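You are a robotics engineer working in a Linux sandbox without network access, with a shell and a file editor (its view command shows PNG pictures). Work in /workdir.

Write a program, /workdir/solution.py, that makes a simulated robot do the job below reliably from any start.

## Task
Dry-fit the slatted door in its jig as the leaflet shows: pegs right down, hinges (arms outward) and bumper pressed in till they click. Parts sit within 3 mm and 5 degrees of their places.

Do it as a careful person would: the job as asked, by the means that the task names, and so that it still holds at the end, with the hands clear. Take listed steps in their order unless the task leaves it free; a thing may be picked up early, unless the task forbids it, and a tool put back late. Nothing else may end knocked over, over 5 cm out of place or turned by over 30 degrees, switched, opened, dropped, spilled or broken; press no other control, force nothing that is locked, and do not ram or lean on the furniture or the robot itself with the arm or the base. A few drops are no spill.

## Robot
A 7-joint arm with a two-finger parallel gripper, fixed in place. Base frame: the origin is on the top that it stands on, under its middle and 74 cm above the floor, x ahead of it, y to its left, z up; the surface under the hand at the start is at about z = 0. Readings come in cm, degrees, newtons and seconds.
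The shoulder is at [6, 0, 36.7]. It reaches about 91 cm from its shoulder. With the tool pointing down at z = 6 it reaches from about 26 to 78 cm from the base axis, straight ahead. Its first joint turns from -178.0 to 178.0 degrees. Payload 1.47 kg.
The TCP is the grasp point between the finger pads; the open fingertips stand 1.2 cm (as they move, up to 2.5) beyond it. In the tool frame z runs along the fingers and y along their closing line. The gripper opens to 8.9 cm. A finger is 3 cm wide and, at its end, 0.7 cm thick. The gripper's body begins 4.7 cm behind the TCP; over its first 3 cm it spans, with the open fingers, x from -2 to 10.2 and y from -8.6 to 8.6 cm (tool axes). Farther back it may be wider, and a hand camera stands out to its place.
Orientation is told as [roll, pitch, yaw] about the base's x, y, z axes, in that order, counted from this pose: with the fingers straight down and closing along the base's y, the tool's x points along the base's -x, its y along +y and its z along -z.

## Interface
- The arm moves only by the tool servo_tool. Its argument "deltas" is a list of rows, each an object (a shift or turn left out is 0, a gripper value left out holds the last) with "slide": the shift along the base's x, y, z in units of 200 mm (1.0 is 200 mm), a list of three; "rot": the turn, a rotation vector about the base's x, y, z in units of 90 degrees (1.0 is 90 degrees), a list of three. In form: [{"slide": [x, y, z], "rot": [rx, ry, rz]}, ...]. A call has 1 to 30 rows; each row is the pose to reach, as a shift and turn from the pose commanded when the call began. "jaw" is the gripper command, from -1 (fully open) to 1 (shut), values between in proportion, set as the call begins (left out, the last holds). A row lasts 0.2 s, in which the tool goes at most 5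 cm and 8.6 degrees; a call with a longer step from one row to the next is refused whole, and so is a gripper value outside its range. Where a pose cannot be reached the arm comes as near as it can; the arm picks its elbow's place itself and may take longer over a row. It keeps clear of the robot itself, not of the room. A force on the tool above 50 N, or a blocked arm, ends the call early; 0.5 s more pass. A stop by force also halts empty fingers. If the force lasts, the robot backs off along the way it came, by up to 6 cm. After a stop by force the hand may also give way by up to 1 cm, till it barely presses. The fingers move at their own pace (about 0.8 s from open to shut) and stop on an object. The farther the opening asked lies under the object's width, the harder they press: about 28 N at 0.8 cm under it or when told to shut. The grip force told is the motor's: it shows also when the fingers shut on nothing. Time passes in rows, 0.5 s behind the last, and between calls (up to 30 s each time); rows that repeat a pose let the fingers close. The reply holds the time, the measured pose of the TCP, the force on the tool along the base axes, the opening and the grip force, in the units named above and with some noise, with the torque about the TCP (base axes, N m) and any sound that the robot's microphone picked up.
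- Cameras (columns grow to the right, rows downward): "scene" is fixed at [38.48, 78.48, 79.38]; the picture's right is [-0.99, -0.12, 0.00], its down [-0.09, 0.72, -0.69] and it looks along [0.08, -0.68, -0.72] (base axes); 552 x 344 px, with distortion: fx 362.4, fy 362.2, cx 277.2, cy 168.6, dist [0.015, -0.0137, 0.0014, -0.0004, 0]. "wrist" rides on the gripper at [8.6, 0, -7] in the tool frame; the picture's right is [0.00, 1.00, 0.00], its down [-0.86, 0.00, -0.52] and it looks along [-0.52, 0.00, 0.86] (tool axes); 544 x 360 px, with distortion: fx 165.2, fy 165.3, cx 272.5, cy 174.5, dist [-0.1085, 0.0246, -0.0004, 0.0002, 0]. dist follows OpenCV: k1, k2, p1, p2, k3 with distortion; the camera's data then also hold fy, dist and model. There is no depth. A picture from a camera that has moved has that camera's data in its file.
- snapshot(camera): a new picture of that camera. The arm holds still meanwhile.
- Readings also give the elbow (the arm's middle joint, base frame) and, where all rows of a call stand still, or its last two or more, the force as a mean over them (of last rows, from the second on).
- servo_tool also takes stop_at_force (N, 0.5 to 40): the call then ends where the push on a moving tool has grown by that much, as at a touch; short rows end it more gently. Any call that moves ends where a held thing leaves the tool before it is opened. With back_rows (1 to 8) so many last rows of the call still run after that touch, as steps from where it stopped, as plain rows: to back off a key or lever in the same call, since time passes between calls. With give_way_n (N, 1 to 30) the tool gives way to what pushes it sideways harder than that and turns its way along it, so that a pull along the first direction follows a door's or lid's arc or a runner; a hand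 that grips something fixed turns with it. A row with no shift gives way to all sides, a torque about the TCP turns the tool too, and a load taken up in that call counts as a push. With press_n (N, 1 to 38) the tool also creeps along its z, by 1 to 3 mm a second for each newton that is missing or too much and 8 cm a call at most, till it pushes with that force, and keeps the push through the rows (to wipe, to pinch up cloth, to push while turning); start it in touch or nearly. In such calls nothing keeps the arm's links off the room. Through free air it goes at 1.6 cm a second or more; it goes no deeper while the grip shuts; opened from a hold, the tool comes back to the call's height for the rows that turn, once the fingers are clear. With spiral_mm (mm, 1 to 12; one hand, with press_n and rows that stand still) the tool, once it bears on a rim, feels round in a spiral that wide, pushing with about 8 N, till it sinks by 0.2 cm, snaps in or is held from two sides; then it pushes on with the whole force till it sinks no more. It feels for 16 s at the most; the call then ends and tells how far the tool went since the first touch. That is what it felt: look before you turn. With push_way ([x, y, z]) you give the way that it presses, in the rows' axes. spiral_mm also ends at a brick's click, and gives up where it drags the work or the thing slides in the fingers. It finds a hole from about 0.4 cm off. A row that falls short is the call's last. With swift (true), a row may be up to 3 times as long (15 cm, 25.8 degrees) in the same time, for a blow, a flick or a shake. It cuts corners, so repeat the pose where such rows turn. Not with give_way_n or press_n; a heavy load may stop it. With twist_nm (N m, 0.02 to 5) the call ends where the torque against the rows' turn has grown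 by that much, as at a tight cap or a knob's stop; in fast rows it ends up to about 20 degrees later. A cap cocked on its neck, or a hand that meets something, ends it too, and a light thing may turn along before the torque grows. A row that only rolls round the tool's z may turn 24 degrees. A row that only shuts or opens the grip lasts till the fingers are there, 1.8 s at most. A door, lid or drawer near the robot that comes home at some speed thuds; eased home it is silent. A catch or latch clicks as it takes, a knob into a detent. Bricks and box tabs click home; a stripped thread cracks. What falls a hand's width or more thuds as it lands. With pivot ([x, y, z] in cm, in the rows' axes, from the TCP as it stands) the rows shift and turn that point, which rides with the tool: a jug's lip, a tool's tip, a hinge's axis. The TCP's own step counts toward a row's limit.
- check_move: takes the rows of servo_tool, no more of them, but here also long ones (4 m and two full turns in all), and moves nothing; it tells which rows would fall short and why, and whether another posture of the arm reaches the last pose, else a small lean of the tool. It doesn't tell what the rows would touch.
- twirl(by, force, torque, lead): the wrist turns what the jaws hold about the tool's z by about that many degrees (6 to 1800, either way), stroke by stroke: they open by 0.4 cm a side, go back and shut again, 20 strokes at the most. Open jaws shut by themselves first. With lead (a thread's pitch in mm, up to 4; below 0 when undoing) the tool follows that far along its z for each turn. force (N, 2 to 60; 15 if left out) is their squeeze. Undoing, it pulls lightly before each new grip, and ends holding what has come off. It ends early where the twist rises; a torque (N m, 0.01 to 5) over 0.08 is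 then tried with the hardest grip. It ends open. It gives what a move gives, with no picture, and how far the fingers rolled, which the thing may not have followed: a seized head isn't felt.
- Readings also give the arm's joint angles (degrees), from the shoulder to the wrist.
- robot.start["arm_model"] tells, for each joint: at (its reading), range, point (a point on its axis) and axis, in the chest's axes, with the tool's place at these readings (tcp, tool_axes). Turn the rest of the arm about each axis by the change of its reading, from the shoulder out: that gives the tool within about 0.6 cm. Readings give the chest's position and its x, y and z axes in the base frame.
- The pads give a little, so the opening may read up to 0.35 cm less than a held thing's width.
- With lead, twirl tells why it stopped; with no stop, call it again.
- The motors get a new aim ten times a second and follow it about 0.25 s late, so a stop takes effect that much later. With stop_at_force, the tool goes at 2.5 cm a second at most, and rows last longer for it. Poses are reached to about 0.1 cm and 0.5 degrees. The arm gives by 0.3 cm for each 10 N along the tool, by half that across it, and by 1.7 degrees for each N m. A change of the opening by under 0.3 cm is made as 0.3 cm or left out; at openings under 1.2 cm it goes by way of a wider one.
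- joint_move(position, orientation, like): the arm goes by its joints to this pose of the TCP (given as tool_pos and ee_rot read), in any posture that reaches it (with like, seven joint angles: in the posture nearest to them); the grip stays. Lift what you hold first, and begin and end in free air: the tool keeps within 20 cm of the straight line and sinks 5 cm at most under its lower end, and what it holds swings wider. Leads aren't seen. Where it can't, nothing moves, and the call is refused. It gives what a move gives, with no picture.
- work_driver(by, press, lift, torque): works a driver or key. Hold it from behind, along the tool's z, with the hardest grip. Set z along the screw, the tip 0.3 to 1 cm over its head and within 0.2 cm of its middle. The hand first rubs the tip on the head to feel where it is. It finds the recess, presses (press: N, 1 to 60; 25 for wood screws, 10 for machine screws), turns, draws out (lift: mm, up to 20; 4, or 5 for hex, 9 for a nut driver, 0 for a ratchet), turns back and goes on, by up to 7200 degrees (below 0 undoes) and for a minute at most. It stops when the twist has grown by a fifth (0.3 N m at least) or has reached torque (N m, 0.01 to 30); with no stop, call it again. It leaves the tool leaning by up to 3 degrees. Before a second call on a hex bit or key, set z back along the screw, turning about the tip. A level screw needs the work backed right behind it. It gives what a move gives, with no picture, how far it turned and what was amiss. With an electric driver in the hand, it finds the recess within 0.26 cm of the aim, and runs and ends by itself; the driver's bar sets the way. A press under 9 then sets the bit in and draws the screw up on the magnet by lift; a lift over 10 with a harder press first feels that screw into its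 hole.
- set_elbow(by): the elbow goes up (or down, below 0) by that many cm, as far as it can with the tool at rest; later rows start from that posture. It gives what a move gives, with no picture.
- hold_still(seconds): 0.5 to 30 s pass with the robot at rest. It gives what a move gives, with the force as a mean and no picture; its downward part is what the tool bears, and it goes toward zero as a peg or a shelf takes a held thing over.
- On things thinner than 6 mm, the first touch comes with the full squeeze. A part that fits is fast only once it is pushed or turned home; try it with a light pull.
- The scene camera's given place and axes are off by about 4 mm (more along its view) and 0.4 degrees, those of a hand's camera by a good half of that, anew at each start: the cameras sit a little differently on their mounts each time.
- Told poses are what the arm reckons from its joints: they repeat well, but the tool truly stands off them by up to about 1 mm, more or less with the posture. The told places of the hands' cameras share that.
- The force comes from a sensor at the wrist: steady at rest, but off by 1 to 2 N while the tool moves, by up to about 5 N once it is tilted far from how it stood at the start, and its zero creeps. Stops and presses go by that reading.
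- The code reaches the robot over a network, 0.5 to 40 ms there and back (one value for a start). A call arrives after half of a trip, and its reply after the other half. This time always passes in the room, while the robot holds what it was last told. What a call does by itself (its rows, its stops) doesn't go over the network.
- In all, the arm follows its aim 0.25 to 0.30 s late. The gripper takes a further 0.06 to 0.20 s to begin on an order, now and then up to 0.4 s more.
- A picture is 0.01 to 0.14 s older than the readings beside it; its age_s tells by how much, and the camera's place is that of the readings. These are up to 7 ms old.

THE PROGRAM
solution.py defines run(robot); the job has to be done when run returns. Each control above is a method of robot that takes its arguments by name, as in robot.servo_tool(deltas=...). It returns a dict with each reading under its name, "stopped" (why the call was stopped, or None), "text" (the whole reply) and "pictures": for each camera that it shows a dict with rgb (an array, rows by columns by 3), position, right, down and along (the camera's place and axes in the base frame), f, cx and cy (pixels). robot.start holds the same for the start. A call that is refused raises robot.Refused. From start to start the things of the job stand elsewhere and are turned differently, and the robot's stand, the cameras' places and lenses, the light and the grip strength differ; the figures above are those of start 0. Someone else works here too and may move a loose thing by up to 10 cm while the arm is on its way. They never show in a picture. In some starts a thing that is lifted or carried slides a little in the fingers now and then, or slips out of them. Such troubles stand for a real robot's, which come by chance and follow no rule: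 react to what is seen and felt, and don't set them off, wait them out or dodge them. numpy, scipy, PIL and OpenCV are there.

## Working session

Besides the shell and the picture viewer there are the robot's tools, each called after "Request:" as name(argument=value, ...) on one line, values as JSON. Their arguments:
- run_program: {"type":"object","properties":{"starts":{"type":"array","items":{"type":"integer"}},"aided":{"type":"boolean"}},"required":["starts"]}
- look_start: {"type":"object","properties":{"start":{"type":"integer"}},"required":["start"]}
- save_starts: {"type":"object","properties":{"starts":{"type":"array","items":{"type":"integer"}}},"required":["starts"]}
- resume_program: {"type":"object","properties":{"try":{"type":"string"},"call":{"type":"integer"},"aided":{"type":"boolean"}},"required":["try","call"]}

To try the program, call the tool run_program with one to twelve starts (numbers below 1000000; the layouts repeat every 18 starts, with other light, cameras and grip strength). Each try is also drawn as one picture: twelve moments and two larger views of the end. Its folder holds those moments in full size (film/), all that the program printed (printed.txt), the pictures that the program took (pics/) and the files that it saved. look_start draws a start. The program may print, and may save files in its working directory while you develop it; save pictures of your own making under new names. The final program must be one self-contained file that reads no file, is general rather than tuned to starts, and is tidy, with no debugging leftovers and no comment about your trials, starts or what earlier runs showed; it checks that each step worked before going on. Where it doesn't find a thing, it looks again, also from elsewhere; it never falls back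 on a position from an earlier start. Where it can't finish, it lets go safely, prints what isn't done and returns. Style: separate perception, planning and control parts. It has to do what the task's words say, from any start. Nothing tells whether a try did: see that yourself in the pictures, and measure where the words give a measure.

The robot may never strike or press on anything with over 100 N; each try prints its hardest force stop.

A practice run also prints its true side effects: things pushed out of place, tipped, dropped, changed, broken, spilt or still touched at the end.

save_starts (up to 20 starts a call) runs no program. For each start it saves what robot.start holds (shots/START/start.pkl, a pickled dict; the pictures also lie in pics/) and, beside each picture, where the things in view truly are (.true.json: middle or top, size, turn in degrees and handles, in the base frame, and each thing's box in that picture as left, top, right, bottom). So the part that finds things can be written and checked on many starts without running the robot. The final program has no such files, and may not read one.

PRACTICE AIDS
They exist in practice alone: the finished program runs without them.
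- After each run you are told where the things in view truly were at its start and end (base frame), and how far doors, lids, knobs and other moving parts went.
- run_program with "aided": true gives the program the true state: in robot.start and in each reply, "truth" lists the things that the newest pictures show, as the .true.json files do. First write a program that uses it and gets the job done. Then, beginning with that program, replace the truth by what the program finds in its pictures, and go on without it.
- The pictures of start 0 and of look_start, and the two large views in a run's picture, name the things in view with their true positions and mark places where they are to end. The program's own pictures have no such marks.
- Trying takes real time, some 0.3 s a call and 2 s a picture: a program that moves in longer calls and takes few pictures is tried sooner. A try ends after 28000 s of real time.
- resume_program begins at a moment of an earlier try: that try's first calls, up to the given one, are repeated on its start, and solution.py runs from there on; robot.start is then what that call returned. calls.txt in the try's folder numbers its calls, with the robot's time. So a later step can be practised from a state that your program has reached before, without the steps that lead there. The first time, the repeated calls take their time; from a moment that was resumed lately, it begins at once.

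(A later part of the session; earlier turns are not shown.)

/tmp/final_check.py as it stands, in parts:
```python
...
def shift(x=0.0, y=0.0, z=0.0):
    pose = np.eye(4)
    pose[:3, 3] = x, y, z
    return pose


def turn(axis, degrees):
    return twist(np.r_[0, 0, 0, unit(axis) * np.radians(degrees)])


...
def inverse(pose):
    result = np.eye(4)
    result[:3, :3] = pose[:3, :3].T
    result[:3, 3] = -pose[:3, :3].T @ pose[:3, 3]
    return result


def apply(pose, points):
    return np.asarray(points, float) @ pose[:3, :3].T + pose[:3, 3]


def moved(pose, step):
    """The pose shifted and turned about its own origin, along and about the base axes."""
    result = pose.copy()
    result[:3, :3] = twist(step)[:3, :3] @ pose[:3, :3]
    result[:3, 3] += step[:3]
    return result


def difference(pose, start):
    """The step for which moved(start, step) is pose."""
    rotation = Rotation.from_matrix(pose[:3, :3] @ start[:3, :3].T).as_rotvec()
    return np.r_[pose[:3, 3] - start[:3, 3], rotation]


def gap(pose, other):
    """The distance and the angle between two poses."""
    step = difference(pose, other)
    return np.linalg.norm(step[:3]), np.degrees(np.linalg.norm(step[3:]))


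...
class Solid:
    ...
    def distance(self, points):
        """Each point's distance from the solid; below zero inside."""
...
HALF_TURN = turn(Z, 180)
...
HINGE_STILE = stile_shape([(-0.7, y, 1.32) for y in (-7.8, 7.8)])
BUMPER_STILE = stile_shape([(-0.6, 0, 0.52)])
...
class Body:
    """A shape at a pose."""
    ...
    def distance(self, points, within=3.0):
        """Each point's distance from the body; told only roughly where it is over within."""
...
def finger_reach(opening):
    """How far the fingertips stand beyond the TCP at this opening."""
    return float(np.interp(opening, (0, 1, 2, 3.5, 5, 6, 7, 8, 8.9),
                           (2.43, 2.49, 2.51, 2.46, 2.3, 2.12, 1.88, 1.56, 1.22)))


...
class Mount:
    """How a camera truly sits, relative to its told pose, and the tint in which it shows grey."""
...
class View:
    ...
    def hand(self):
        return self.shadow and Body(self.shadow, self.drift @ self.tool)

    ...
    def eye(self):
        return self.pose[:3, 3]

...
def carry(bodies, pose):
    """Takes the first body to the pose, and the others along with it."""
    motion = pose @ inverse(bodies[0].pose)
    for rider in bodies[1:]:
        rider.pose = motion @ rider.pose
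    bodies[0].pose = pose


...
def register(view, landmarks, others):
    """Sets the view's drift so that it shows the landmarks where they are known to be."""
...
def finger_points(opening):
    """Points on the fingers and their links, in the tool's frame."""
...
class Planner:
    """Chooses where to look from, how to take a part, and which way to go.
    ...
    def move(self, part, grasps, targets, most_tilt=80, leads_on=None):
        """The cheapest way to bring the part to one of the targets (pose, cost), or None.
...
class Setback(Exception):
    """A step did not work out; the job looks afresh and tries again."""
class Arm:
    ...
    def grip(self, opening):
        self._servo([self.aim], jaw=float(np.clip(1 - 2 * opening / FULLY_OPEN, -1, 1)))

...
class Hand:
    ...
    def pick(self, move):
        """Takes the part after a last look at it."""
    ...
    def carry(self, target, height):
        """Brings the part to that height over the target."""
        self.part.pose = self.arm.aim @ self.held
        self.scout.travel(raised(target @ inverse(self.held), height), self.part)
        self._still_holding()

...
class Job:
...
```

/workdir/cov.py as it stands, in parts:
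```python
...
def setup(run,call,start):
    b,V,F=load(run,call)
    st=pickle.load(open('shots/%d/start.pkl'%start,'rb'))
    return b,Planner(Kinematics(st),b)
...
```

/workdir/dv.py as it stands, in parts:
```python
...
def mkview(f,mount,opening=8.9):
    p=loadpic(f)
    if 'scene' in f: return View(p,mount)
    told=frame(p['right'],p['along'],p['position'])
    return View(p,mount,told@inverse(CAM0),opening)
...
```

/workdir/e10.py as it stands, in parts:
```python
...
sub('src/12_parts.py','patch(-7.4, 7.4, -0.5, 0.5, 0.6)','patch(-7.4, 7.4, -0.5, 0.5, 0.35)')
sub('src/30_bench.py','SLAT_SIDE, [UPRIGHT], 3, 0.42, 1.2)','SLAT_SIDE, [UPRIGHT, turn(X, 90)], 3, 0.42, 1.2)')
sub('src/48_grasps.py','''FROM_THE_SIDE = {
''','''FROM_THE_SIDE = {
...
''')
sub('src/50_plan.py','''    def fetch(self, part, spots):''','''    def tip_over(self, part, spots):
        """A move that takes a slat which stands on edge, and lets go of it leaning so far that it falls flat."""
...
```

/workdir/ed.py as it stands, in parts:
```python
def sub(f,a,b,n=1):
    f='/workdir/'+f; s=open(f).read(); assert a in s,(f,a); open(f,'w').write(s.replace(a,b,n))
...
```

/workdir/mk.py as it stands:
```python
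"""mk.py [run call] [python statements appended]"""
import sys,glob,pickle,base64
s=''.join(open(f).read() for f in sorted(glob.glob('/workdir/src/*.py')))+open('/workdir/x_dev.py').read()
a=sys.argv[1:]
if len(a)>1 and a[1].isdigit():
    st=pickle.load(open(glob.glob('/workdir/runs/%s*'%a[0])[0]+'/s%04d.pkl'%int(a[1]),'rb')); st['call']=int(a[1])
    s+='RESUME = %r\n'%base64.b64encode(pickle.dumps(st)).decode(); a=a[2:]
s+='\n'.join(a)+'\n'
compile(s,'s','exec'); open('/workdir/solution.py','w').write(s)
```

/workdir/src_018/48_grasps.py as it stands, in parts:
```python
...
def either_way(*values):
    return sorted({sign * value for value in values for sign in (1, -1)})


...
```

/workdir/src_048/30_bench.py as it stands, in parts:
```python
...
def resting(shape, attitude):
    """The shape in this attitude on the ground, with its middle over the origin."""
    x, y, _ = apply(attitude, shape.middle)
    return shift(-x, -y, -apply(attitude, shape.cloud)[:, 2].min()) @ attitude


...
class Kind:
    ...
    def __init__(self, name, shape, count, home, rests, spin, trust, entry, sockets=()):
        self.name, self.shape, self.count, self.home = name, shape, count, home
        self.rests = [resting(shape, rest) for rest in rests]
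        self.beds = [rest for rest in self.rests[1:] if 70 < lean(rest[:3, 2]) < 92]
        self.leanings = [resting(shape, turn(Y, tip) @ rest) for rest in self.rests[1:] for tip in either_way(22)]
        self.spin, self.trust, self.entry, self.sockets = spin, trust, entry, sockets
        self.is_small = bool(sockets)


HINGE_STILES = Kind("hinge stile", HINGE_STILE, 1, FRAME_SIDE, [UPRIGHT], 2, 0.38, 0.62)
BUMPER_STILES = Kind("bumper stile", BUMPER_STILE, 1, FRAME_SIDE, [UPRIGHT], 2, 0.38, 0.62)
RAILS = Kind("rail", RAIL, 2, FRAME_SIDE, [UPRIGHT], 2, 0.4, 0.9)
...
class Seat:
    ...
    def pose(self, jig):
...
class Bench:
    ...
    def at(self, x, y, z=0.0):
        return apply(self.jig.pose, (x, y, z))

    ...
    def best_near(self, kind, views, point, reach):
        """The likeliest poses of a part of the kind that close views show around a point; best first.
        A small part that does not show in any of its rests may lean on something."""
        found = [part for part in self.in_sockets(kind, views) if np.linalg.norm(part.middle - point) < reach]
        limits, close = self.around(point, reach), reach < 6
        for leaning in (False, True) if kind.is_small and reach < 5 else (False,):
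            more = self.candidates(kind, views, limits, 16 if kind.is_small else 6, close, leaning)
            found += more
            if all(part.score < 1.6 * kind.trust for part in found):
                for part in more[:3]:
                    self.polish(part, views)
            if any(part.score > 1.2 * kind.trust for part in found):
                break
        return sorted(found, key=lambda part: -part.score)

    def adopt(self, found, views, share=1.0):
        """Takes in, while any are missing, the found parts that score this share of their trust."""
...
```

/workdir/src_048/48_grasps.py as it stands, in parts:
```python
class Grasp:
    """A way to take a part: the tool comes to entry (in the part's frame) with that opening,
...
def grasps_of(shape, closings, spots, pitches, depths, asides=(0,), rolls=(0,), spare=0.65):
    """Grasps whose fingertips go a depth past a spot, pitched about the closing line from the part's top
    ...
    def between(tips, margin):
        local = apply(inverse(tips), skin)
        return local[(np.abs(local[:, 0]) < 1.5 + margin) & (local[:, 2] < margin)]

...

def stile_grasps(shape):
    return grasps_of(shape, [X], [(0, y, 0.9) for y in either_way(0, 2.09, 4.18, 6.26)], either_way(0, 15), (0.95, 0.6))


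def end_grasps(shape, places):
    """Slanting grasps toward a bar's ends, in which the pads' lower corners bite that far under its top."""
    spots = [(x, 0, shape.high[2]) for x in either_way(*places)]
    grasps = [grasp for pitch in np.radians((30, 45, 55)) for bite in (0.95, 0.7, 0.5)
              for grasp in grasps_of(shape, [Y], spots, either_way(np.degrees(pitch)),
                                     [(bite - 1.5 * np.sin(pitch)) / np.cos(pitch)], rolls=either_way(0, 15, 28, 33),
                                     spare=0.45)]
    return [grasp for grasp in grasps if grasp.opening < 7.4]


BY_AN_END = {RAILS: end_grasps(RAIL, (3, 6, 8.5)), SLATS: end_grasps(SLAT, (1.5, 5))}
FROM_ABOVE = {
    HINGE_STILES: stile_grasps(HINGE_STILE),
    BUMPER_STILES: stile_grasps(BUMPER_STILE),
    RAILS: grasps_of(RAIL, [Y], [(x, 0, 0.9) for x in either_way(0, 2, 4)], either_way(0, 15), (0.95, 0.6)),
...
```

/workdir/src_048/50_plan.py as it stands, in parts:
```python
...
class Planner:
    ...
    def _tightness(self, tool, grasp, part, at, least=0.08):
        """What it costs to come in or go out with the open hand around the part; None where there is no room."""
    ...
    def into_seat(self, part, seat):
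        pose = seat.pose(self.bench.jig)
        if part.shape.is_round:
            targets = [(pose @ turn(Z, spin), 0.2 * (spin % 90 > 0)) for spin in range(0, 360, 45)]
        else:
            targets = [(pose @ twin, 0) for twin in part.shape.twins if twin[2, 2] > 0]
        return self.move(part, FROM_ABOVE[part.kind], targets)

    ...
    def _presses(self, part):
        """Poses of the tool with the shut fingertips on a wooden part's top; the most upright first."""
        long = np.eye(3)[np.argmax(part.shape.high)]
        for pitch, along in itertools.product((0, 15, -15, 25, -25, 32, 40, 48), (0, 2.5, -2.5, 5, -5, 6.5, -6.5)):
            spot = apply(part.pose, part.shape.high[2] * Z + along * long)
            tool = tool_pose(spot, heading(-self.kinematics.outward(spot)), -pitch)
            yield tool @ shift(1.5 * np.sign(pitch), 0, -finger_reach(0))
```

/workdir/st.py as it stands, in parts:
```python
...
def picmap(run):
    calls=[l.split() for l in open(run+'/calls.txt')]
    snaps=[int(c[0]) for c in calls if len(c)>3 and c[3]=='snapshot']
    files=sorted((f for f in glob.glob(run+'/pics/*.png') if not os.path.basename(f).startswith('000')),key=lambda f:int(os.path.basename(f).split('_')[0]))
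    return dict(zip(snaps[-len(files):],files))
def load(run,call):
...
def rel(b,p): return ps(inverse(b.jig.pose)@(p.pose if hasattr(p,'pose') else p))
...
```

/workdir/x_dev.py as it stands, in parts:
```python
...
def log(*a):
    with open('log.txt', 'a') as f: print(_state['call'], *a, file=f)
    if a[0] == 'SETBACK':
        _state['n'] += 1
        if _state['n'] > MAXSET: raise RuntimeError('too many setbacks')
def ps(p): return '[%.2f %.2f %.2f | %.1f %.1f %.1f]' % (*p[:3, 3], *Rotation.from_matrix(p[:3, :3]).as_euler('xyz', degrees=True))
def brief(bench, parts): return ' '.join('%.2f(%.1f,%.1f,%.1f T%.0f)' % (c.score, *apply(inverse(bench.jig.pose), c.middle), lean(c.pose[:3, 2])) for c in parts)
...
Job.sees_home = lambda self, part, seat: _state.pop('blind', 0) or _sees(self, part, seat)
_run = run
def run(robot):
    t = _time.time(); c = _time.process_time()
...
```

```bash
cd /workdir; cat > e11.py <<'E'
from ed import *
sub('src/48_grasps.py','''def stile_grasps(shape):
    return grasps_of(shape, [X], [(0, y, 0.9) for y in either_way(0, 2.09, 4.18, 6.26)], either_way(0, 15), (0.95, 0.6))
''','''def stile_grasps(shape):
    return grasps_of(shape, [X], [(0, y, 0.9) for y in either_way(0, 2.09, 4.18, 6.26)], either_way(0, 15), (0.95, 0.6))


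def tooth_grasps(width=2.07):
    """Grasps in which the pads' corners dip into two notches of a stile and pinch the tooth between them."""
    grasps = []
    for y, pitch, depth, flip in itertools.product(either_way(2.09), (-40, -20, 0, 20, 30, 40, 50),
                                                   (1.0, 0.85, 0.75, 0.65, 0.55), (np.eye(4), HALF_TURN)):
        slant = turn(Y, -pitch) @ turn(X, 180)
        corner = shift(1.65, y, 0.9) @ (slant if pitch > 0 else turn(X, 180)) @ shift(z=depth)
        tool = shift(*corner[:3, 3]) @ slant @ shift(1.5, 0, -finger_reach(width)) @ flip
        grasps.append(Grasp(tool, width + 1, inverse(tool), width, 5 - 2 * depth + abs(pitch) / 100))
    return grasps
''')
sub('src/48_grasps.py','''    HINGE_STILES: stile_grasps(HINGE_STILE),
    BUMPER_STILES: stile_grasps(BUMPER_STILE),''','''    HINGE_STILES: stile_grasps(HINGE_STILE) + tooth_grasps(),
    BUMPER_STILES: stile_grasps(BUMPER_STILE) + tooth_grasps(),''')
sub('src/30_bench.py','''        self.leanings = [resting(shape, turn(Y, tip) @ rest) for rest in self.rests[1:] for tip in either_way(22)]
        self.spin, self.trust, self.entry, self.sockets = spin, trust, entry, sockets
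        self.is_small = bool(sockets)
''','''        self.spin, self.trust, self.entry, self.sockets = spin, trust, entry, sockets
        self.is_small, self.length = bool(sockets), np.eye(3)[np.argmax(shape.high)]
        tipped = [turn(Y, tip) @ rest for rest in self.rests[1:] for tip in either_way(22)]
        rolled = [turn(self.length, roll) for roll in either_way(20, 42)]
        self.leanings = [resting(shape, attitude) for attitude in (tipped if self.is_small else rolled)]
''')
sub('src/30_bench.py','''        A small part that does not show in any of its rests may lean on something."""''','''        A part that does not show in any of its rests may lean on something."""''')
sub('src/30_bench.py','''(False, True) if kind.is_small and reach < 5 else (False,):''','''(False,) if kind.is_small and reach >= 5 else (False, True):''')
sub('src/50_plan.py','''        long = np.eye(3)[np.argmax(part.shape.high)]
''','')
sub('src/50_plan.py','''along * long)''','''along * part.kind.length)''')
E
python3 e11.py; cat > t112.py <<'E'
from cov import *
b,pl=setup('049_start230',83,14); run='/workdir/runs/049_start230'; pm=picmap(run)
s=pickle.load(open(run+'/s0083.pkl','rb')); m=Mount(); m.pose,m.grey=s['mount'],s['grey']
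V=[mkview(pm[c],m) for c in (85,88)]
for v in V: register(v,b.landmarks,b.bodies)
K=BUMPER_STILES
t=time.time(); F=b.best_near(K,V,b.at(-14,0,4),14); print(brief(b,F),time.time()-t)
p,=b.adopt(F[:1],V); print(rel(b,p))
t=time.time(); mv=pl.into_seat(p,b.seats[1]); print(mv and (mv.cost,ps(mv.grasp.entry),rel(b,mv.stance@mv.grasp.entry)),time.time()-t)
for g in tooth_grasps()[::2][:35]:
    print(ps(g.entry),'%.2f'%Body(BUMPER_STILE,np.eye(4)).distance(apply(g.entry,finger_points(round(g.opening,1)))).min(), pl._tightness(p.pose@g.entry,g,p,p.pose))
E
python3 t112.py
```

```text
0.55(-15.2,0.1,2.4 T40) 0.23(-9.7,-1.4,5.0 T14) 0.20(-9.6,-2.9,5.4 T16) 0.19(-9.7,-4.2,5.2 T15) 0.17(-9.6,3.0,4.7 T9) 0.05(-9.8,2.1,4.1 T29) 0.04(-9.7,-6.3,4.7 T34) 20.530367374420166
[-15.19 0.15 2.36 | -0.32 40.22 179.41]
(np.float64(4.724452324396262), '[1.54 -2.09 3.36 | -180.00 40.00 -180.00]', '[-18.52 2.25 3.94 | -179.76 -0.22 -0.39]') 0.2512092590332031
[4.41 -2.09 0.86 | 180.00 40.00 0.00] -0.16 None
[4.41 -2.09 1.01 | 180.00 40.00 0.00] -0.01 None
[4.41 -2.09 1.11 | 180.00 40.00 0.00] 0.09 None
[4.41 -2.09 1.21 | 180.00 40.00 0.00] 0.09 None
[4.41 -2.09 1.31 | 180.00 40.00 0.00] 0.09 None
[3.92 -2.09 1.74 | 180.00 20.00 0.00] 0.03 None
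[3.92 -2.09 1.89 | 180.00 20.00 0.00] 0.16 None
[3.92 -2.09 1.99 | 180.00 20.00 0.00] 0.16 None
[3.92 -2.09 2.09 | 180.00 20.00 0.00] 0.16 None
[3.92 -2.09 2.19 | 180.00 20.00 0.00] 0.16 None
[3.15 -2.09 2.41 | 180.00 0.00 0.00] 0.15 None
[3.15 -2.09 2.56 | 180.00 0.00 0.00] 0.15 None
[3.15 -2.09 2.66 | 180.00 0.00 0.00] 0.15 None
[3.15 -2.09 2.76 | 180.00 0.00 0.00] 0.15 None
[3.15 -2.09 2.86 | 180.00 0.00 0.00] 0.15 None
[2.54 -2.09 2.83 | 180.00 -20.00 0.00] 0.23 None
[2.49 -2.09 2.97 | 180.00 -20.00 0.00] 0.22 None
[2.46 -2.09 3.06 | 180.00 -20.00 0.00] 0.19 None
[2.42 -2.09 3.16 | 180.00 -20.00 0.00] 0.16 None
[2.39 -2.09 3.25 | 180.00 -20.00 0.00] 0.14 None
[2.20 -2.09 2.96 | 180.00 -30.00 0.00] 0.21 None
[2.12 -2.09 3.09 | 180.00 -30.00 0.00] 0.26 None
[2.07 -2.09 3.17 | 180.00 -30.00 0.00] 0.21 None
[2.02 -2.09 3.26 | 180.00 -30.00 0.00] 0.16 None
[1.97 -2.09 3.35 | 180.00 -30.00 0.00] 0.13 None
[1.83 -2.09 3.02 | 180.00 -40.00 0.00] 0.18 None
[1.73 -2.09 3.13 | 180.00 -40.00 0.00] 0.29 None
[1.67 -2.09 3.21 | 180.00 -40.00 0.00] 0.22 None
[1.60 -2.09 3.29 | 180.00 -40.00 0.00] 0.16 0.3538824225766585
[1.54 -2.09 3.36 | 180.00 -40.00 0.00] 0.12 0.15388568642875888
[1.46 -2.09 3.02 | 180.00 -50.00 0.00] 0.15 None
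[1.34 -2.09 3.11 | 180.00 -50.00 0.00] 0.25 None
[1.27 -2.09 3.18 | 180.00 -50.00 0.00] 0.24 0.2919816715241875
[1.19 -2.09 3.24 | 180.00 -50.00 0.00] 0.16 0.09211406092713215
[1.11 -2.09 3.31 | 180.00 -50.00 0.00] 0.10 0.0
```

```bash
cd /workdir; cat > e12.py <<'E'
from ed import *
between('src/48_grasps.py','def tooth_grasps','def end_grasps','''def tooth_grasps(width=2.07):
    """Grasps in which the pads' corners dip into two notches of a stile and pinch the tooth between them."""
    grasps = []
    for y, pitch, depth, flip in itertools.product(either_way(2.09), (0, 20, 30, 40, 50), (1.0, 0.85, 0.75, 0.65, 0.55),
                                                   (np.eye(4), HALF_TURN)):
        tool = shift(1.65, y, 0.9) @ turn(Y, -pitch) @ turn(X, 180) @ shift(1.5, 0, depth - finger_reach(width)) @ flip
        grasps.append(Grasp(tool, width + 1, inverse(tool), width, 6 - 3 * depth + pitch / 50))
    return grasps


''')
s=open('x_dev.py').read()
s=s.replace("_run = run\n",'''DROP = {}
_fit5, _path = Job.fit, Planner.path
def _fit6(self, move, seat):
    k = self.bench.seats.index(seat)
    if not DROP.get(k): return _fit5(self, move, seat)
    where = DROP[k].pop(0); hand, b = self.hand, self.bench
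    rng = np.random.default_rng(int(abs(b.origin[:2, 3].sum()) * 1e4) + _state['call'])
    def cut(pl, joints, start, goal, gj, opening, part=None):
        path = [start] + _path(pl, joints, start, goal, gj, opening, part); dense = []
        for p, q in zip(path, path[1:]):
            n = int(np.ceil(max(gap(p, q)[0] / .25, gap(p, q)[1] / .8) + 1e-6)); st = difference(q, p)
            dense += [moved(p, st * (i + 1) / n) for i in range(n)]
        if where is None: i = rng.integers(len(dense))
        else:
            x = rng.uniform(*where); i = np.argmin([abs(apply(inverse(b.jig.pose) @ p @ hand.held, part.shape.middle)[0] - x) for p in dense])
        return dense[:i + 1][::-8][::-1]
    hand.pick(move)
    Planner.path = cut
    try: hand.carry(move.target, seat.kind.entry + 0.9)
    finally: Planner.path = _path
    log('DROP', k, seat.kind.name, ps(inverse(b.jig.pose) @ move.part.pose))
    self.arm.grip(min(8.9, move.grasp.width + 1.5)); self.arm.grip(0); _state['n'] -= 1
    raise Setback('dropped on purpose')
Job.fit = _fit6
_run = run
''')
open('x_dev.py','w').write(s)
E
python3 e12.py; sed -n '/^def tooth_grasps/,/^def end_grasps/p' src/48_grasps.py; cat ed.py; python3 - <<'E'
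import pickle
from st import *
f='/workdir/runs/049_start230/s0083.pkl'
s=pickle.load(open(f,'rb')); print(len(s['parts']))
E
```

```text
def tooth_grasps(width=2.07):
    """Grasps in which the pads' corners dip into two notches of a stile and pinch the tooth between them."""
    grasps = []
    for y, pitch, depth, flip in itertools.product(either_way(2.09), (0, 20, 30, 40, 50), (1.0, 0.85, 0.75, 0.65, 0.55),
                                                   (np.eye(4), HALF_TURN)):
        tool = shift(1.65, y, 0.9) @ turn(Y, -pitch) @ turn(X, 180) @ shift(1.5, 0, depth - finger_reach(width)) @ flip
        grasps.append(Grasp(tool, width + 1, inverse(tool), width, 6 - 3 * depth + pitch / 50))
    return grasps


def end_grasps(shape, places):
def sub(f,a,b,n=1):
    f='/workdir/'+f; s=open(f).read(); assert a in s,(f,a); open(f,'w').write(s.replace(a,b,n))
def between(f,a,b,new):
    """replace from the start of a up to (not including) b"""
    f='/workdir/'+f; s=open(f).read(); i=s.index(a); j=s.index(b,i+1) if b else len(s); open(f,'w').write(s[:i]+new+s[j:])
15
```

```bash
cd /workdir; python3 mk.py 049_start230 83 'SKIP=range(2,16)' 'MAXSET=8'
```

```text
(no output)
```

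Request:
resume_program(try="049_start230", call=83)

```text
start 230: the program ran to its end; ended at 273 s after 61 calls; force stops 0; side effects: none; picture: runs/050_start230/film.png
truly, at the start (base frame, cm): door jig middle [55.9, 7.8, 1.4], turned 135.0 degrees; hinge stile middle [75.9, -12.7, 2.1], turned 133.0 degrees; bumper stile middle [70.4, -6.9, 2.1], turned 133.0 degrees; half-lap rail middle [79.8, -19.7, 2.1], turned -137.0 degrees; half-lap rail middle [84.9, -25.2, 2.1], turned -137.0 degrees; walnut slat middle [36.6, 16.8, 1.8], turned -135.0 degrees; walnut slat middle [33.1, 20.4, 1.8], turned -135.0 degrees; walnut slat middle [29.6, 23.9, 1.8], turned -135.0 degrees; walnut slat middle [26.0, 27.4, 1.8], turned -135.0 degrees; walnut slat middle [22.5, 31.0, 1.8], turned -135.0 degrees; corner peg middle [44.9, 25.1, 3.0], turned 135.0 degrees; corner peg middle [42.1, 27.9, 3.0], turned 135.0 degrees; corner peg middle [39.3, 30.8, 3.0], turned 135.0 degrees; corner peg middle [36.4, 33.6, 3.0], turned 135.0 degrees; press-in hinge middle [47.9, 32.0, 4.5], turned 135.0 degrees; press-in hinge middle [41.6, 38.3, 4.5], turned 135.0 degrees
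truly, at the end (base frame, cm): door jig middle [55.9, 7.8, 1.4], turned 135.0 degrees; hinge stile middle [62.6, 1.1, 3.0], turned 135.0 degrees; bumper stile middle [49.1, 14.5, 3.0], turned 135.0 degrees; half-lap rail middle [79.8, -19.7, 2.1], turned -137.0 degrees; half-lap rail middle [84.9, -25.2, 2.1], turned -137.0 degrees; walnut slat middle [36.6, 16.8, 1.8], turned -135.0 degrees; walnut slat middle [33.1, 20.4, 1.8], turned -135.0 degrees; walnut slat middle [29.6, 23.9, 1.8], turned -135.0 degrees; walnut slat middle [26.0, 27.4, 1.8], turned -135.0 degrees; walnut slat middle [22.5, 31.0, 1.8], turned -135.0 degrees; corner peg middle [44.9, 25.1, 3.0], turned 135.0 degrees; corner peg middle [42.1, 27.9, 3.0], turned 135.0 degrees; corner peg middle [39.3, 30.8, 3.0], turned 135.0 degrees; corner peg middle [36.4, 33.6, 3.0], turned 135.0 degrees; press-in hinge middle [47.9, 32.0, 4.5], turned 135.0 degrees; press-in hinge middle [41.6, 38.3, 4.5], turned 135.0 degrees
Done: the door is dry-fitted.
calls 144 real 319 cpu 27 setbacks 0
```

```bash
cd /workdir; cat runs/050_start230/log.txt; ls runs/050_start230
```

```text
95 stock bumper stile 0.28(-15.1,0.1,2.4 T9) 0.19(-15.3,-4.3,2.5 T9) 0.13(-16.7,6.6,1.9 T2) 0.08(-16.8,-10.4,1.9 T2) 0.07(-18.1,-6.7,2.4 T2) 0.00(-18.9,0.2,2.1 T6)
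101 inspect bumper stile 0.56(-15.2,0.1,2.4 T40) 0.25(-14.8,-4.0,1.7 T18) 0.23(-14.8,4.3,1.8 T18)
101 MOVE bumper stile 5.35 [-18.24 -1.94 3.88 | 179.6 -9.8 179.5]
106 last look bumper stile 0.72 moved 0.04 0.6
108 gripped 2.07 of 2.07 [-0.56 -0.3   0.05] off 0.04 0.48
118 in hand 0.78 [-0.01 -0.02 0.03 | -0.4 -0.1 0.0] drift 0.03 0.03 jig 0.74
120   lowered True [-0.20 0.01 0.19 | 0.1 0.0 -0.3] [-1.4 -1.3 -1.5] [0.22, -0.13, 0.2]
121   spiral -0.15 [-1.76 -1.9   6.27] None
126   home? bumper stile 0.73 True [-0.09 -0.02 0.01 | -0.0 0.0 -0.0] 0.10
132   top at 0.04 bumper stile 0
133 DONE 1 bumper stile 258.1
143 review [0.64] [-0.03 -0.02 0.00 | 0.0 0.0 0.0] 0.05
143 door 1.79 1.73
calls.txt
film
film.png
log.txt
pics
printed.txt
s0101.pkl
s0101_bumper_stile.jpg
s0106.pkl
s0106_last.jpg
s0118.pkl
s0118_held.jpg
s0126.pkl
s0126_check.jpg
s0133.pkl
solution.py
trace.txt
```

```bash
cd /workdir; python3 mk.py 'SKIP=(4,5,6,7,13,14,15)' 'MAXSET=14' 'DROP={0:[(-18,-13.5),None],1:[(-18,-13.5),None],2:[None],3:[None],8:[None],9:[None],10:[None],11:[None],12:[None]}'
```

```text
(no output)
```

Request:
run_program(starts=[2000,2001,2002,2003,2004,2005,2006,2007,2008])

```text
start 2000: the program ran to its end; ended at 3487 s after 1064 calls; force stops 0; side effects: none; picture: runs/051_start2000/film.png
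truly, at the start (base frame, cm): door jig middle [52.3, 11.3, 1.4], turned 135.0 degrees; hinge stile middle [72.4, -8.1, 2.1], turned 135.0 degrees; bumper stile middle [66.8, -2.4, 2.1], turned 135.0 degrees; half-lap rail middle [76.5, -15.0, 2.1], turned -135.0 degrees; half-lap rail middle [85.4, -21.5, 2.0], turned 66.0 degrees; walnut slat middle [33.1, 20.4, 1.8], turned -135.0 degrees; walnut slat middle [29.6, 23.9, 1.8], turned -135.0 degrees; walnut slat middle [26.0, 27.4, 1.8], turned -135.0 degrees; walnut slat middle [22.5, 31.0, 1.8], turned -135.0 degrees; walnut slat middle [19.0, 34.5, 1.8], turned -135.0 degrees; corner peg middle [41.4, 28.6, 3.0], turned 135.0 degrees; corner peg middle [38.5, 31.5, 3.0], turned 135.0 degrees; corner peg middle [35.7, 34.3, 3.0], turned 135.0 degrees; corner peg middle [32.9, 37.1, 3.0], turned 135.0 degrees; press-in hinge middle [53.1, 37.4, 1.9], turned 19.0 degrees; press-in hinge middle [38.0, 41.9, 4.5], turned 135.0 degrees
truly, at the end (base frame, cm): door jig middle [52.3, 11.3, 1.4], turned 135.0 degrees; hinge stile middle [63.0, 1.0, 2.6], turned -45.0 degrees; bumper stile middle [66.8, -2.4, 2.1], turned 135.0 degrees; half-lap rail middle [76.5, -15.0, 2.1], turned -135.0 degrees; half-lap rail middle [85.4, -21.5, 2.0], turned 66.0 degrees; walnut slat middle [33.1, 20.4, 1.8], turned -135.0 degrees; walnut slat middle [29.6, 23.9, 1.8], turned -135.0 degrees; walnut slat middle [26.0, 27.4, 1.8], turned -135.0 degrees; walnut slat middle [22.5, 31.0, 1.8], turned -135.0 degrees; walnut slat middle [19.0, 34.5, 1.8], turned -135.0 degrees; corner peg middle [41.4, 28.6, 3.0], turned 135.0 degrees; corner peg middle [38.5, 31.5, 3.0], turned 135.0 degrees; corner peg middle [35.7, 34.3, 3.0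], turned 135.0 degrees; corner peg middle [32.9, 37.1, 3.0], turned 135.0 degrees; press-in hinge middle [53.1, 37.4, 1.9], turned 19.0 degrees; press-in hinge middle [38.0, 41.9, 4.5], turned 135.0 degrees
Stopped, since a hinge stile could not be fitted. Not done: hinge stile, bumper stile, rail, rail, peg, peg, peg, peg, slat, slat, slat, slat, slat, hinge, hinge, bumper.
calls 1064 real 7992 cpu 1902 setbacks 13

start 2001: the program ran to its end; ended at 1277 s after 670 calls; force stops 0; side effects: none; picture: runs/051_start2001/film.png
truly, at the start (base frame, cm): door jig middle [48.8, 14.8, 1.4], turned 135.0 degrees; hinge stile middle [68.5, -6.2, 2.1], turned 134.0 degrees; bumper stile middle [62.9, -0.4, 2.1], turned 134.0 degrees; half-lap rail middle [72.4, -13.2, 2.1], turned -136.0 degrees; half-lap rail middle [79.8, -22.2, 1.8], turned -123.0 degrees; walnut slat middle [29.6, 23.9, 1.8], turned -135.0 degrees; walnut slat middle [26.0, 27.4, 1.8], turned -135.0 degrees; walnut slat middle [22.5, 31.0, 1.8], turned -135.0 degrees; walnut slat middle [19.0, 34.5, 1.8], turned -135.0 degrees; walnut slat middle [15.4, 38.0, 1.8], turned -135.0 degrees; press-in hinge middle [48.2, 41.7, 2.1], turned 47.0 degrees; press-in hinge middle [34.5, 45.4, 4.5], turned 135.0 degrees; slat parts board middle [27.6, 36.1, 1.3], turned 135.0 degrees
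truly, at the end (base frame, cm): door jig middle [48.8, 14.8, 1.4], turned 135.0 degrees; hinge stile middle [55.5, 8.1, 3.0], turned 135.0 degrees; bumper stile middle [42.1, 21.6, 3.0], turned 135.0 degrees; half-lap rail middle [39.0, 5.1, 3.0], turned 135.0 degrees; half-lap rail middle [58.6, 24.6, 3.0], turned 135.0 degrees; walnut slat middle [54.7, 20.7, 3.3], turned -45.0 degrees; walnut slat middle [48.8, 14.8, 3.3], turned 135.0 degrees; walnut slat middle [51.8, 17.7, 3.3], turned -45.0 degrees; walnut slat middle [42.9, 8.9, 3.3], turned 135.0 degrees; walnut slat middle [45.8, 11.9, 3.3], turned -45.0 degrees; corner peg middle [37.8, 32.2, 3.0], turned 135.0 degrees; press-in hinge middle [48.2, 41.7, 2.1], turned 47.0 degrees; press-in hinge middle [34.5, 45.4, 4.5], turned 135.0 degrees; frame parts board middle [70.9, -8.8, 0.6], turned 134.0 degrees; slat parts board middle [27.6, 36.1, 1.3], turned 135.0 degrees; door leaflet middle [31.2, -18.0, 13.3], turned 131.0 degrees
Done: the door is dry-fitted.
calls 670 real 2242 cpu 228 setbacks 14

start 2002: the program ran to its end; ended at 2442 s after 879 calls; force stops 0; side effects: none; picture: runs/051_start2002/film.png
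truly, at the start (base frame, cm): door jig middle [52.3, 11.3, 1.4], turned 135.0 degrees; hinge stile middle [72.4, -8.1, 2.1], turned 135.0 degrees; bumper stile middle [66.8, -2.4, 2.1], turned 135.0 degrees; half-lap rail middle [76.5, -15.0, 2.1], turned -135.0 degrees; half-lap rail middle [81.8, -20.3, 2.1], turned -135.0 degrees; walnut slat middle [34.8, 20.2, 1.8], turned -147.0 degrees; walnut slat middle [29.6, 23.9, 1.8], turned -135.0 degrees; walnut slat middle [26.0, 27.4, 1.8], turned -135.0 degrees; walnut slat middle [22.5, 31.0, 1.8], turned -135.0 degrees; walnut slat middle [19.0, 34.5, 1.8], turned -135.0 degrees; corner peg middle [41.4, 28.6, 3.0], turned 135.0 degrees; corner peg middle [38.5, 31.5, 3.0], turned 135.0 degrees; corner peg middle [35.7, 34.3, 3.0], turned 135.0 degrees; corner peg middle [32.9, 37.1, 3.0], turned 135.0 degrees; press-in hinge middle [51.6, 37.9, 2.1], turned 18.0 degrees; press-in hinge middle [38.1, 41.9, 4.5], turned 135.0 degrees
truly, at the end (base frame, cm): door jig middle [52.3, 11.3, 1.4], turned 135.0 degrees; hinge stile middle [63.1, 1.0, 2.6], turned -45.0 degrees; bumper stile middle [66.8, -2.5, 2.1], turned 135.0 degrees; half-lap rail middle [76.5, -15.0, 2.1], turned -135.0 degrees; half-lap rail middle [81.8, -20.3, 2.1], turned -135.0 degrees; walnut slat middle [34.8, 20.2, 1.8], turned -147.0 degrees; walnut slat middle [29.6, 23.9, 1.8], turned -135.0 degrees; walnut slat middle [26.0, 27.4, 1.8], turned -135.0 degrees; walnut slat middle [22.5, 31.0, 1.8], turned -135.0 degrees; walnut slat middle [19.0, 34.5, 1.8], turned -135.0 degrees; corner peg middle [38.5, 31.5, 3.0], turned 135.0 degrees; corner peg middle [35.7, 34.3, 3.0], turned 135.0 degrees; corner peg middle [32.9, 37.1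, 3.0], turned 135.0 degrees; press-in hinge middle [51.6, 37.9, 2.1], turned 18.0 degrees; press-in hinge middle [38.1, 41.9, 4.5], turned 135.0 degrees; push-in bumper middle [35.1, 50.6, 2.0], turned -35.0 degrees
Stopped, since a hinge stile could not be fitted. Not done: hinge stile, bumper stile, rail, rail, peg, peg, peg, peg, slat, slat, slat, slat, slat, hinge, hinge, bumper.
calls 879 real 5522 cpu 1175 setbacks 13

start 2003: the program ran to its end; ended at 4574 s after 1258 calls; force stops 0; side effects: none; picture: runs/051_start2003/film.png
truly, at the start (base frame, cm): door jig middle [30.0, -24.0, 1.4], turned 90.0 degrees; hinge stile middle [27.9, -52.4, 2.1], turned 89.0 degrees; bumper stile middle [28.0, -44.4, 2.1], turned 89.0 degrees; half-lap rail middle [25.7, -60.2, 2.1], turned 179.0 degrees; half-lap rail middle [26.7, -68.1, 2.1], turned -10.0 degrees; walnut slat middle [22.8, -4.0, 1.8], turned 180.0 degrees; walnut slat middle [22.8, 1.0, 1.8], turned 180.0 degrees; walnut slat middle [22.8, 6.0, 1.8], turned 180.0 degrees; walnut slat middle [22.8, 11.0, 1.8], turned 180.0 degrees; walnut slat middle [22.8, 16.0, 1.8], turned 180.0 degrees; corner peg middle [34.5, -4.0, 3.0], turned 90.0 degrees; corner peg middle [34.5, 0.0, 3.0], turned 90.0 degrees; press-in hinge middle [48.4, -4.9, 2.2], turned 0.0 degrees; press-in hinge middle [41.5, 7.7, 4.5], turned 90.0 degrees; push-in bumper middle [46.0, 15.8, 2.0], turned 96.0 degrees; slat parts board middle [30.0, 6.0, 1.3], turned 90.0 degrees
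truly, at the end (base frame, cm): door jig middle [30.0, -24.0, 1.4], turned 90.0 degrees; hinge stile middle [29.6, -40.8, 2.6], turned -91.0 degrees; bumper stile middle [28.0, -44.5, 2.1], turned 89.0 degrees; half-lap rail middle [25.7, -60.2, 2.1], turned 179.0 degrees; half-lap rail middle [26.7, -68.1, 2.1], turned -10.0 degrees; walnut slat middle [22.8, -4.0, 1.8], turned 180.0 degrees; walnut slat middle [22.8, 1.0, 1.8], turned 180.0 degrees; walnut slat middle [22.8, 6.0, 1.8], turned 180.0 degrees; walnut slat middle [22.8, 11.0, 1.8], turned 180.0 degrees; walnut slat middle [22.8, 16.0, 1.8], turned 180.0 degrees; corner peg middle [34.5, -4.0, 3.0], turned 90.0 degrees; corner peg middle [34.5, 0.0, 3.0], turned 90.0 degrees; corner peg middle [34.5, 4.0, 3.0], turned 90.0 degrees; corner peg middle [34.5, 8.0, 3.0], turned 90.0 degrees; press-in hinge middle [48.4, -4.9, 2.2], turned 0.0 degrees; press-in hinge middle [41.5, 7.7, 4.5], turned 90.0 degrees
Stopped, since a hinge stile could not be fitted. Not done: hinge stile, bumper stile, rail, rail, peg, peg, peg, peg, slat, slat, slat, slat, slat, hinge, hinge, bumper.
calls 1258 real 9837 cpu 2303 setbacks 13

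start 2004: the program ran to its end; ended at 2694 s after 935 calls; force stops 0; side effects: none; picture: runs/051_start2004/film.png
truly, at the start (base frame, cm): door jig middle [55.9, 7.8, 1.4], turned 135.0 degrees; hinge stile middle [75.9, -11.6, 2.1], turned 135.0 degrees; bumper stile middle [70.3, -6.0, 2.1], turned 135.0 degrees; half-lap rail middle [80.0, -18.5, 2.1], turned -135.0 degrees; half-lap rail middle [85.3, -23.8, 2.1], turned -135.0 degrees; walnut slat middle [36.6, 16.8, 1.8], turned -135.0 degrees; walnut slat middle [33.1, 20.4, 1.8], turned -135.0 degrees; walnut slat middle [29.6, 23.9, 1.8], turned -135.0 degrees; walnut slat middle [26.0, 27.4, 1.8], turned -135.0 degrees; walnut slat middle [22.5, 31.0, 1.8], turned -135.0 degrees; corner peg middle [44.9, 25.1, 3.0], turned 135.0 degrees; corner peg middle [42.1, 27.9, 3.0], turned 135.0 degrees; corner peg middle [39.3, 30.8, 3.0], turned 135.0 degrees; corner peg middle [36.4, 33.6, 3.0], turned 135.0 degrees; press-in hinge middle [47.9, 32.0, 4.5], turned 135.0 degrees; press-in hinge middle [41.6, 38.3, 4.5], turned 135.0 degrees
truly, at the end (base frame, cm): door jig middle [55.9, 7.8, 1.4], turned 135.0 degrees; hinge stile middle [67.2, -3.3, 2.5], turned -45.0 degrees; bumper stile middle [70.3, -6.0, 2.1], turned 135.0 degrees; half-lap rail middle [80.0, -18.5, 2.1], turned -135.0 degrees; half-lap rail middle [85.3, -23.8, 2.1], turned -135.0 degrees; walnut slat middle [36.6, 16.8, 1.8], turned -135.0 degrees; walnut slat middle [33.1, 20.4, 1.8], turned -135.0 degrees; walnut slat middle [29.6, 23.9, 1.8], turned -135.0 degrees; walnut slat middle [26.0, 27.4, 1.8], turned -135.0 degrees; walnut slat middle [22.5, 31.0, 1.8], turned -135.0 degrees;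 corner peg middle [44.9, 25.1, 3.0], turned 135.0 degrees; corner peg middle [42.1, 27.9, 3.0], turned 135.0 degrees; corner peg middle [39.3, 30.8, 3.0], turned 135.0 degrees; corner peg middle [36.4, 33.6, 3.0], turned 135.0 degrees; press-in hinge middle [47.9, 32.0, 4.5], turned 135.0 degrees; press-in hinge middle [41.6, 38.3, 4.5], turned 135.0 degrees
Stopped, since a hinge stile could not be fitted. Not done: hinge stile, bumper stile, rail, rail, peg, peg, peg, peg, slat, slat, slat, slat, slat, hinge, hinge, bumper.
calls 935 real 6119 cpu 1315 setbacks 13

start 2005: the program ran to its end; ended at 877 s after 289 calls; force stops 0; side effects: none; picture: runs/051_start2005/film.png
truly, at the start (base frame, cm): door jig middle [48.8, 7.8, 1.4], turned 135.0 degrees; hinge stile middle [68.2, -13.8, 2.1], turned 132.0 degrees; bumper stile middle [62.9, -7.9, 2.1], turned 132.0 degrees; half-lap rail middle [72.0, -21.0, 2.1], turned -138.0 degrees; half-lap rail middle [77.0, -26.5, 2.1], turned -138.0 degrees; walnut slat middle [29.6, 16.8, 1.8], turned -135.0 degrees; walnut slat middle [26.0, 20.4, 1.8], turned -135.0 degrees; walnut slat middle [22.5, 23.9, 1.8], turned -135.0 degrees; walnut slat middle [19.0, 27.4, 1.8], turned -135.0 degrees; walnut slat middle [15.4, 31.0, 1.8], turned -135.0 degrees; corner peg middle [37.8, 25.1, 3.0], turned 135.0 degrees; corner peg middle [35.0, 27.9, 3.0], turned 135.0 degrees; corner peg middle [29.4, 33.6, 3.0], turned 135.0 degrees; press-in hinge middle [40.9, 32.0, 4.5], turned 135.0 degrees; press-in hinge middle [34.5, 38.3, 4.5], turned 135.0 degrees; push-in bumper middle [36.9, 45.6, 1.0], turned 24.0 degrees
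truly, at the end (base frame, cm): door jig middle [48.8, 7.8, 1.4], turned 135.0 degrees; hinge stile middle [59.9, -4.3, 2.5], turned 135.0 degrees; bumper stile middle [62.9, -7.9, 2.1], turned 132.0 degrees; half-lap rail middle [72.0, -21.0, 2.1], turned -138.0 degrees; half-lap rail middle [77.0, -26.5, 2.1], turned -138.0 degrees; walnut slat middle [29.6, 16.8, 1.8], turned -135.0 degrees; walnut slat middle [26.0, 20.4, 1.8], turned -135.0 degrees; walnut slat middle [22.5, 23.9, 1.8], turned -135.0 degrees; walnut slat middle [19.0, 27.4, 1.8], turned -135.0 degrees; walnut slat middle [15.4, 31.0, 1.8], turned -135.0 degrees; corner peg middle [37.8, 25.1, 3.0], turned 135.0 degrees; corner peg middle [35.0, 27.9, 3.0], turned 135.0 degrees; corner peg middle [32.2, 30.8, 3.0], turned 135.0 degrees; corner peg middle [29.4, 33.6, 3.0], turned 135.0 degrees; press-in hinge middle [40.9, 32.0, 4.5], turned 135.0 degrees; press-in hinge middle [34.5, 38.3, 4.5], turned 135.0 degrees
Stopped, since a hinge stile could not be fitted. Not done: hinge stile, bumper stile, rail, rail, peg, peg, peg, peg, slat, slat, slat, slat, slat, hinge, hinge, bumper.
calls 289 real 3346 cpu 890 setbacks 13

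start 2006: the program ran to its end; ended at 4570 s after 1383 calls; force stops 0; side effects: none; picture: runs/051_start2006/film.png
truly, at the start (base frame, cm): door jig middle [52.3, 4.2, 1.4], turned 135.0 degrees; hinge stile middle [71.7, -16.5, 2.1], turned 136.0 degrees; bumper stile middle [65.9, -10.9, 2.1], turned 136.0 degrees; half-lap rail middle [78.7, -19.8, 2.1], turned -132.0 degrees; half-lap rail middle [81.2, -28.7, 2.1], turned -134.0 degrees; walnut slat middle [33.1, 13.3, 1.8], turned -135.0 degrees; walnut slat middle [29.6, 16.8, 1.8], turned -135.0 degrees; walnut slat middle [26.0, 20.4, 1.8], turned -135.0 degrees; walnut slat middle [22.5, 23.9, 1.8], turned -135.0 degrees; walnut slat middle [19.0, 27.4, 1.8], turned -135.0 degrees; corner peg middle [41.4, 21.6, 3.0], turned 135.0 degrees; corner peg middle [38.5, 24.4, 3.0], turned 135.0 degrees; corner peg middle [35.7, 27.2, 3.0], turned 135.0 degrees; corner peg middle [32.9, 30.1, 3.0], turned 135.0 degrees; press-in hinge middle [44.4, 28.4, 4.5], turned 135.0 degrees; press-in hinge middle [38.0, 34.8, 4.5], turned 135.0 degrees
truly, at the end (base frame, cm): door jig middle [52.3, 4.2, 1.4], turned 135.0 degrees; hinge stile middle [59.0, -2.5, 3.0], turned 135.0 degrees; bumper stile middle [46.0, 11.5, 3.3], turned -45.0 degrees; half-lap rail middle [78.7, -19.8, 2.1], turned -132.0 degrees; half-lap rail middle [81.2, -28.7, 2.1], turned -134.0 degrees; walnut slat middle [33.1, 13.3, 1.8], turned -135.0 degrees; walnut slat middle [29.6, 16.8, 1.8], turned -135.0 degrees; walnut slat middle [26.0, 20.4, 1.8], turned -135.0 degrees; walnut slat middle [22.5, 23.9, 1.8], turned -135.0 degrees; walnut slat middle [19.0, 27.4, 1.8], turned -135.0 degrees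; corner peg middle [41.4, 21.6, 3.0], turned 135.0 degrees; corner peg middle [38.5, 24.4, 3.0], turned 135.0 degrees; corner peg middle [35.7, 27.2, 3.0], turned 135.0 degrees; corner peg middle [32.9, 30.1, 3.0], turned 135.0 degrees; press-in hinge middle [44.4, 28.4, 4.5], turned 135.0 degrees; press-in hinge middle [38.0, 34.8, 4.5], turned 135.0 degrees
Stopped, since a bumper stile could not be fitted. Not done: bumper stile, rail, rail, peg, peg, peg, peg, slat, slat, slat, slat, slat, hinge, hinge, bumper.
calls 1383 real 9951 cpu 2356 setbacks 15

start 2007: the program ran to its end; ended at 2272 s after 761 calls; force stops 0; side effects: none; picture: runs/051_start2007/film.png
truly, at the start (base frame, cm): door jig middle [55.9, 7.8, 1.4], turned 135.0 degrees; hinge stile middle [75.9, -11.6, 2.1], turned 135.0 degrees; bumper stile middle [70.3, -6.0, 2.1], turned 135.0 degrees; half-lap rail middle [80.0, -18.5, 2.1], turned -135.0 degrees; half-lap rail middle [85.3, -23.8, 2.1], turned -135.0 degrees; walnut slat middle [36.6, 16.8, 1.8], turned -135.0 degrees; walnut slat middle [33.1, 20.4, 1.8], turned -135.0 degrees; walnut slat middle [29.6, 23.9, 1.8], turned -135.0 degrees; walnut slat middle [26.0, 27.4, 1.8], turned -135.0 degrees; walnut slat middle [22.5, 31.0, 1.8], turned -135.0 degrees; corner peg middle [42.1, 27.9, 3.0], turned 135.0 degrees; corner peg middle [39.3, 30.8, 3.0], turned 135.0 degrees; corner peg middle [36.4, 33.6, 3.0], turned 135.0 degrees; press-in hinge middle [54.0, 34.7, 2.0], turned 57.0 degrees; press-in hinge middle [44.8, 44.0, 1.6], turned -52.0 degrees; push-in bumper middle [36.4, 43.5, 2.6], turned 135.0 degrees
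truly, at the end (base frame, cm): door jig middle [55.9, 7.8, 1.4], turned 135.0 degrees; hinge stile middle [66.5, -2.6, 2.6], turned 135.0 degrees; bumper stile middle [70.3, -6.0, 2.1], turned 135.0 degrees; half-lap rail middle [80.0, -18.5, 2.1], turned -135.0 degrees; half-lap rail middle [85.3, -23.8, 2.1], turned -135.0 degrees; walnut slat middle [36.6, 16.8, 1.8], turned -135.0 degrees; walnut slat middle [33.1, 20.4, 1.8], turned -135.0 degrees; walnut slat middle [29.6, 23.9, 1.8], turned -135.0 degrees; walnut slat middle [26.0, 27.4, 1.8], turned -135.0 degrees; walnut slat middle [22.5, 31.0, 1.8], turned -135.0 degrees; corner peg middle [42.1, 27.9, 3.0], turned 135.0 degrees; corner peg middle [39.3, 30.8, 3.0], turned 135.0 degrees; corner peg middle [36.4, 33.6, 3.0], turned 135.0 degrees; press-in hinge middle [54.0, 34.7, 2.0], turned 57.0 degrees; press-in hinge middle [44.8, 44.0, 1.6], turned -52.0 degrees; push-in bumper middle [36.4, 43.5, 2.6], turned 135.0 degrees
Stopped, since a hinge stile could not be fitted. Not done: hinge stile, bumper stile, rail, rail, peg, peg, peg, peg, slat, slat, slat, slat, slat, hinge, hinge, bumper.
calls 761 real 5480 cpu 1246 setbacks 13

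start 2008: the program ran to its end; ended at 2722 s after 851 calls; force stops 0; side effects: none; picture: runs/051_start2008/film.png
truly, at the start (base frame, cm): door jig middle [48.8, 7.8, 1.4], turned 135.0 degrees; hinge stile middle [68.9, -11.6, 2.1], turned 135.0 degrees; bumper stile middle [63.2, -6.0, 2.1], turned 135.0 degrees; half-lap rail middle [73.0, -18.5, 2.1], turned -135.0 degrees; half-lap rail middle [82.1, -22.4, 2.1], turned -143.0 degrees; walnut slat middle [29.6, 16.8, 1.8], turned -135.0 degrees; walnut slat middle [26.0, 20.4, 1.8], turned -135.0 degrees; walnut slat middle [22.5, 23.9, 1.8], turned -135.0 degrees; walnut slat middle [19.0, 27.4, 1.8], turned -135.0 degrees; walnut slat middle [15.4, 31.0, 1.8], turned -135.0 degrees; corner peg middle [35.0, 27.9, 3.0], turned 135.0 degrees; press-in hinge middle [46.5, 34.9, 2.0], turned 68.0 degrees; press-in hinge middle [34.5, 38.3, 4.5], turned 135.0 degrees; push-in bumper middle [29.4, 43.5, 2.6], turned 135.0 degrees; slat parts board middle [27.6, 29.0, 1.3], turned 135.0 degrees
truly, at the end (base frame, cm): door jig middle [48.8, 7.8, 1.4], turned 135.0 degrees; hinge stile middle [59.3, -2.7, 2.5], turned 135.0 degrees; bumper stile middle [63.2, -6.0, 2.1], turned 135.0 degrees; half-lap rail middle [73.0, -18.5, 2.1], turned -135.0 degrees; half-lap rail middle [82.1, -22.4, 2.1], turned -143.0 degrees; walnut slat middle [29.6, 16.8, 1.8], turned -135.0 degrees; walnut slat middle [26.0, 20.4, 1.8], turned -135.0 degrees; walnut slat middle [22.5, 23.9, 1.8], turned -135.0 degrees; walnut slat middle [19.0, 27.4, 1.8], turned -135.0 degrees; walnut slat middle [15.4, 31.0, 1.8], turned -135.0 degrees; corner peg middle [37.8, 25.1, 3.0], turned 135.0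 degrees; corner peg middle [35.0, 27.9, 3.0], turned 135.0 degrees; corner peg middle [32.2, 30.8, 3.0], turned 135.0 degrees; corner peg middle [29.4, 33.6, 3.0], turned 135.0 degrees; press-in hinge middle [46.5, 34.9, 2.0], turned 68.0 degrees; press-in hinge middle [34.5, 38.3, 4.5], turned 135.0 degrees
Stopped, since a hinge stile could not be fitted. Not done: hinge stile, bumper stile, rail, rail, peg, peg, peg, peg, slat, slat, slat, slat, slat, hinge, hinge, bumper.
calls 851 real 6550 cpu 1457 setbacks 13
```

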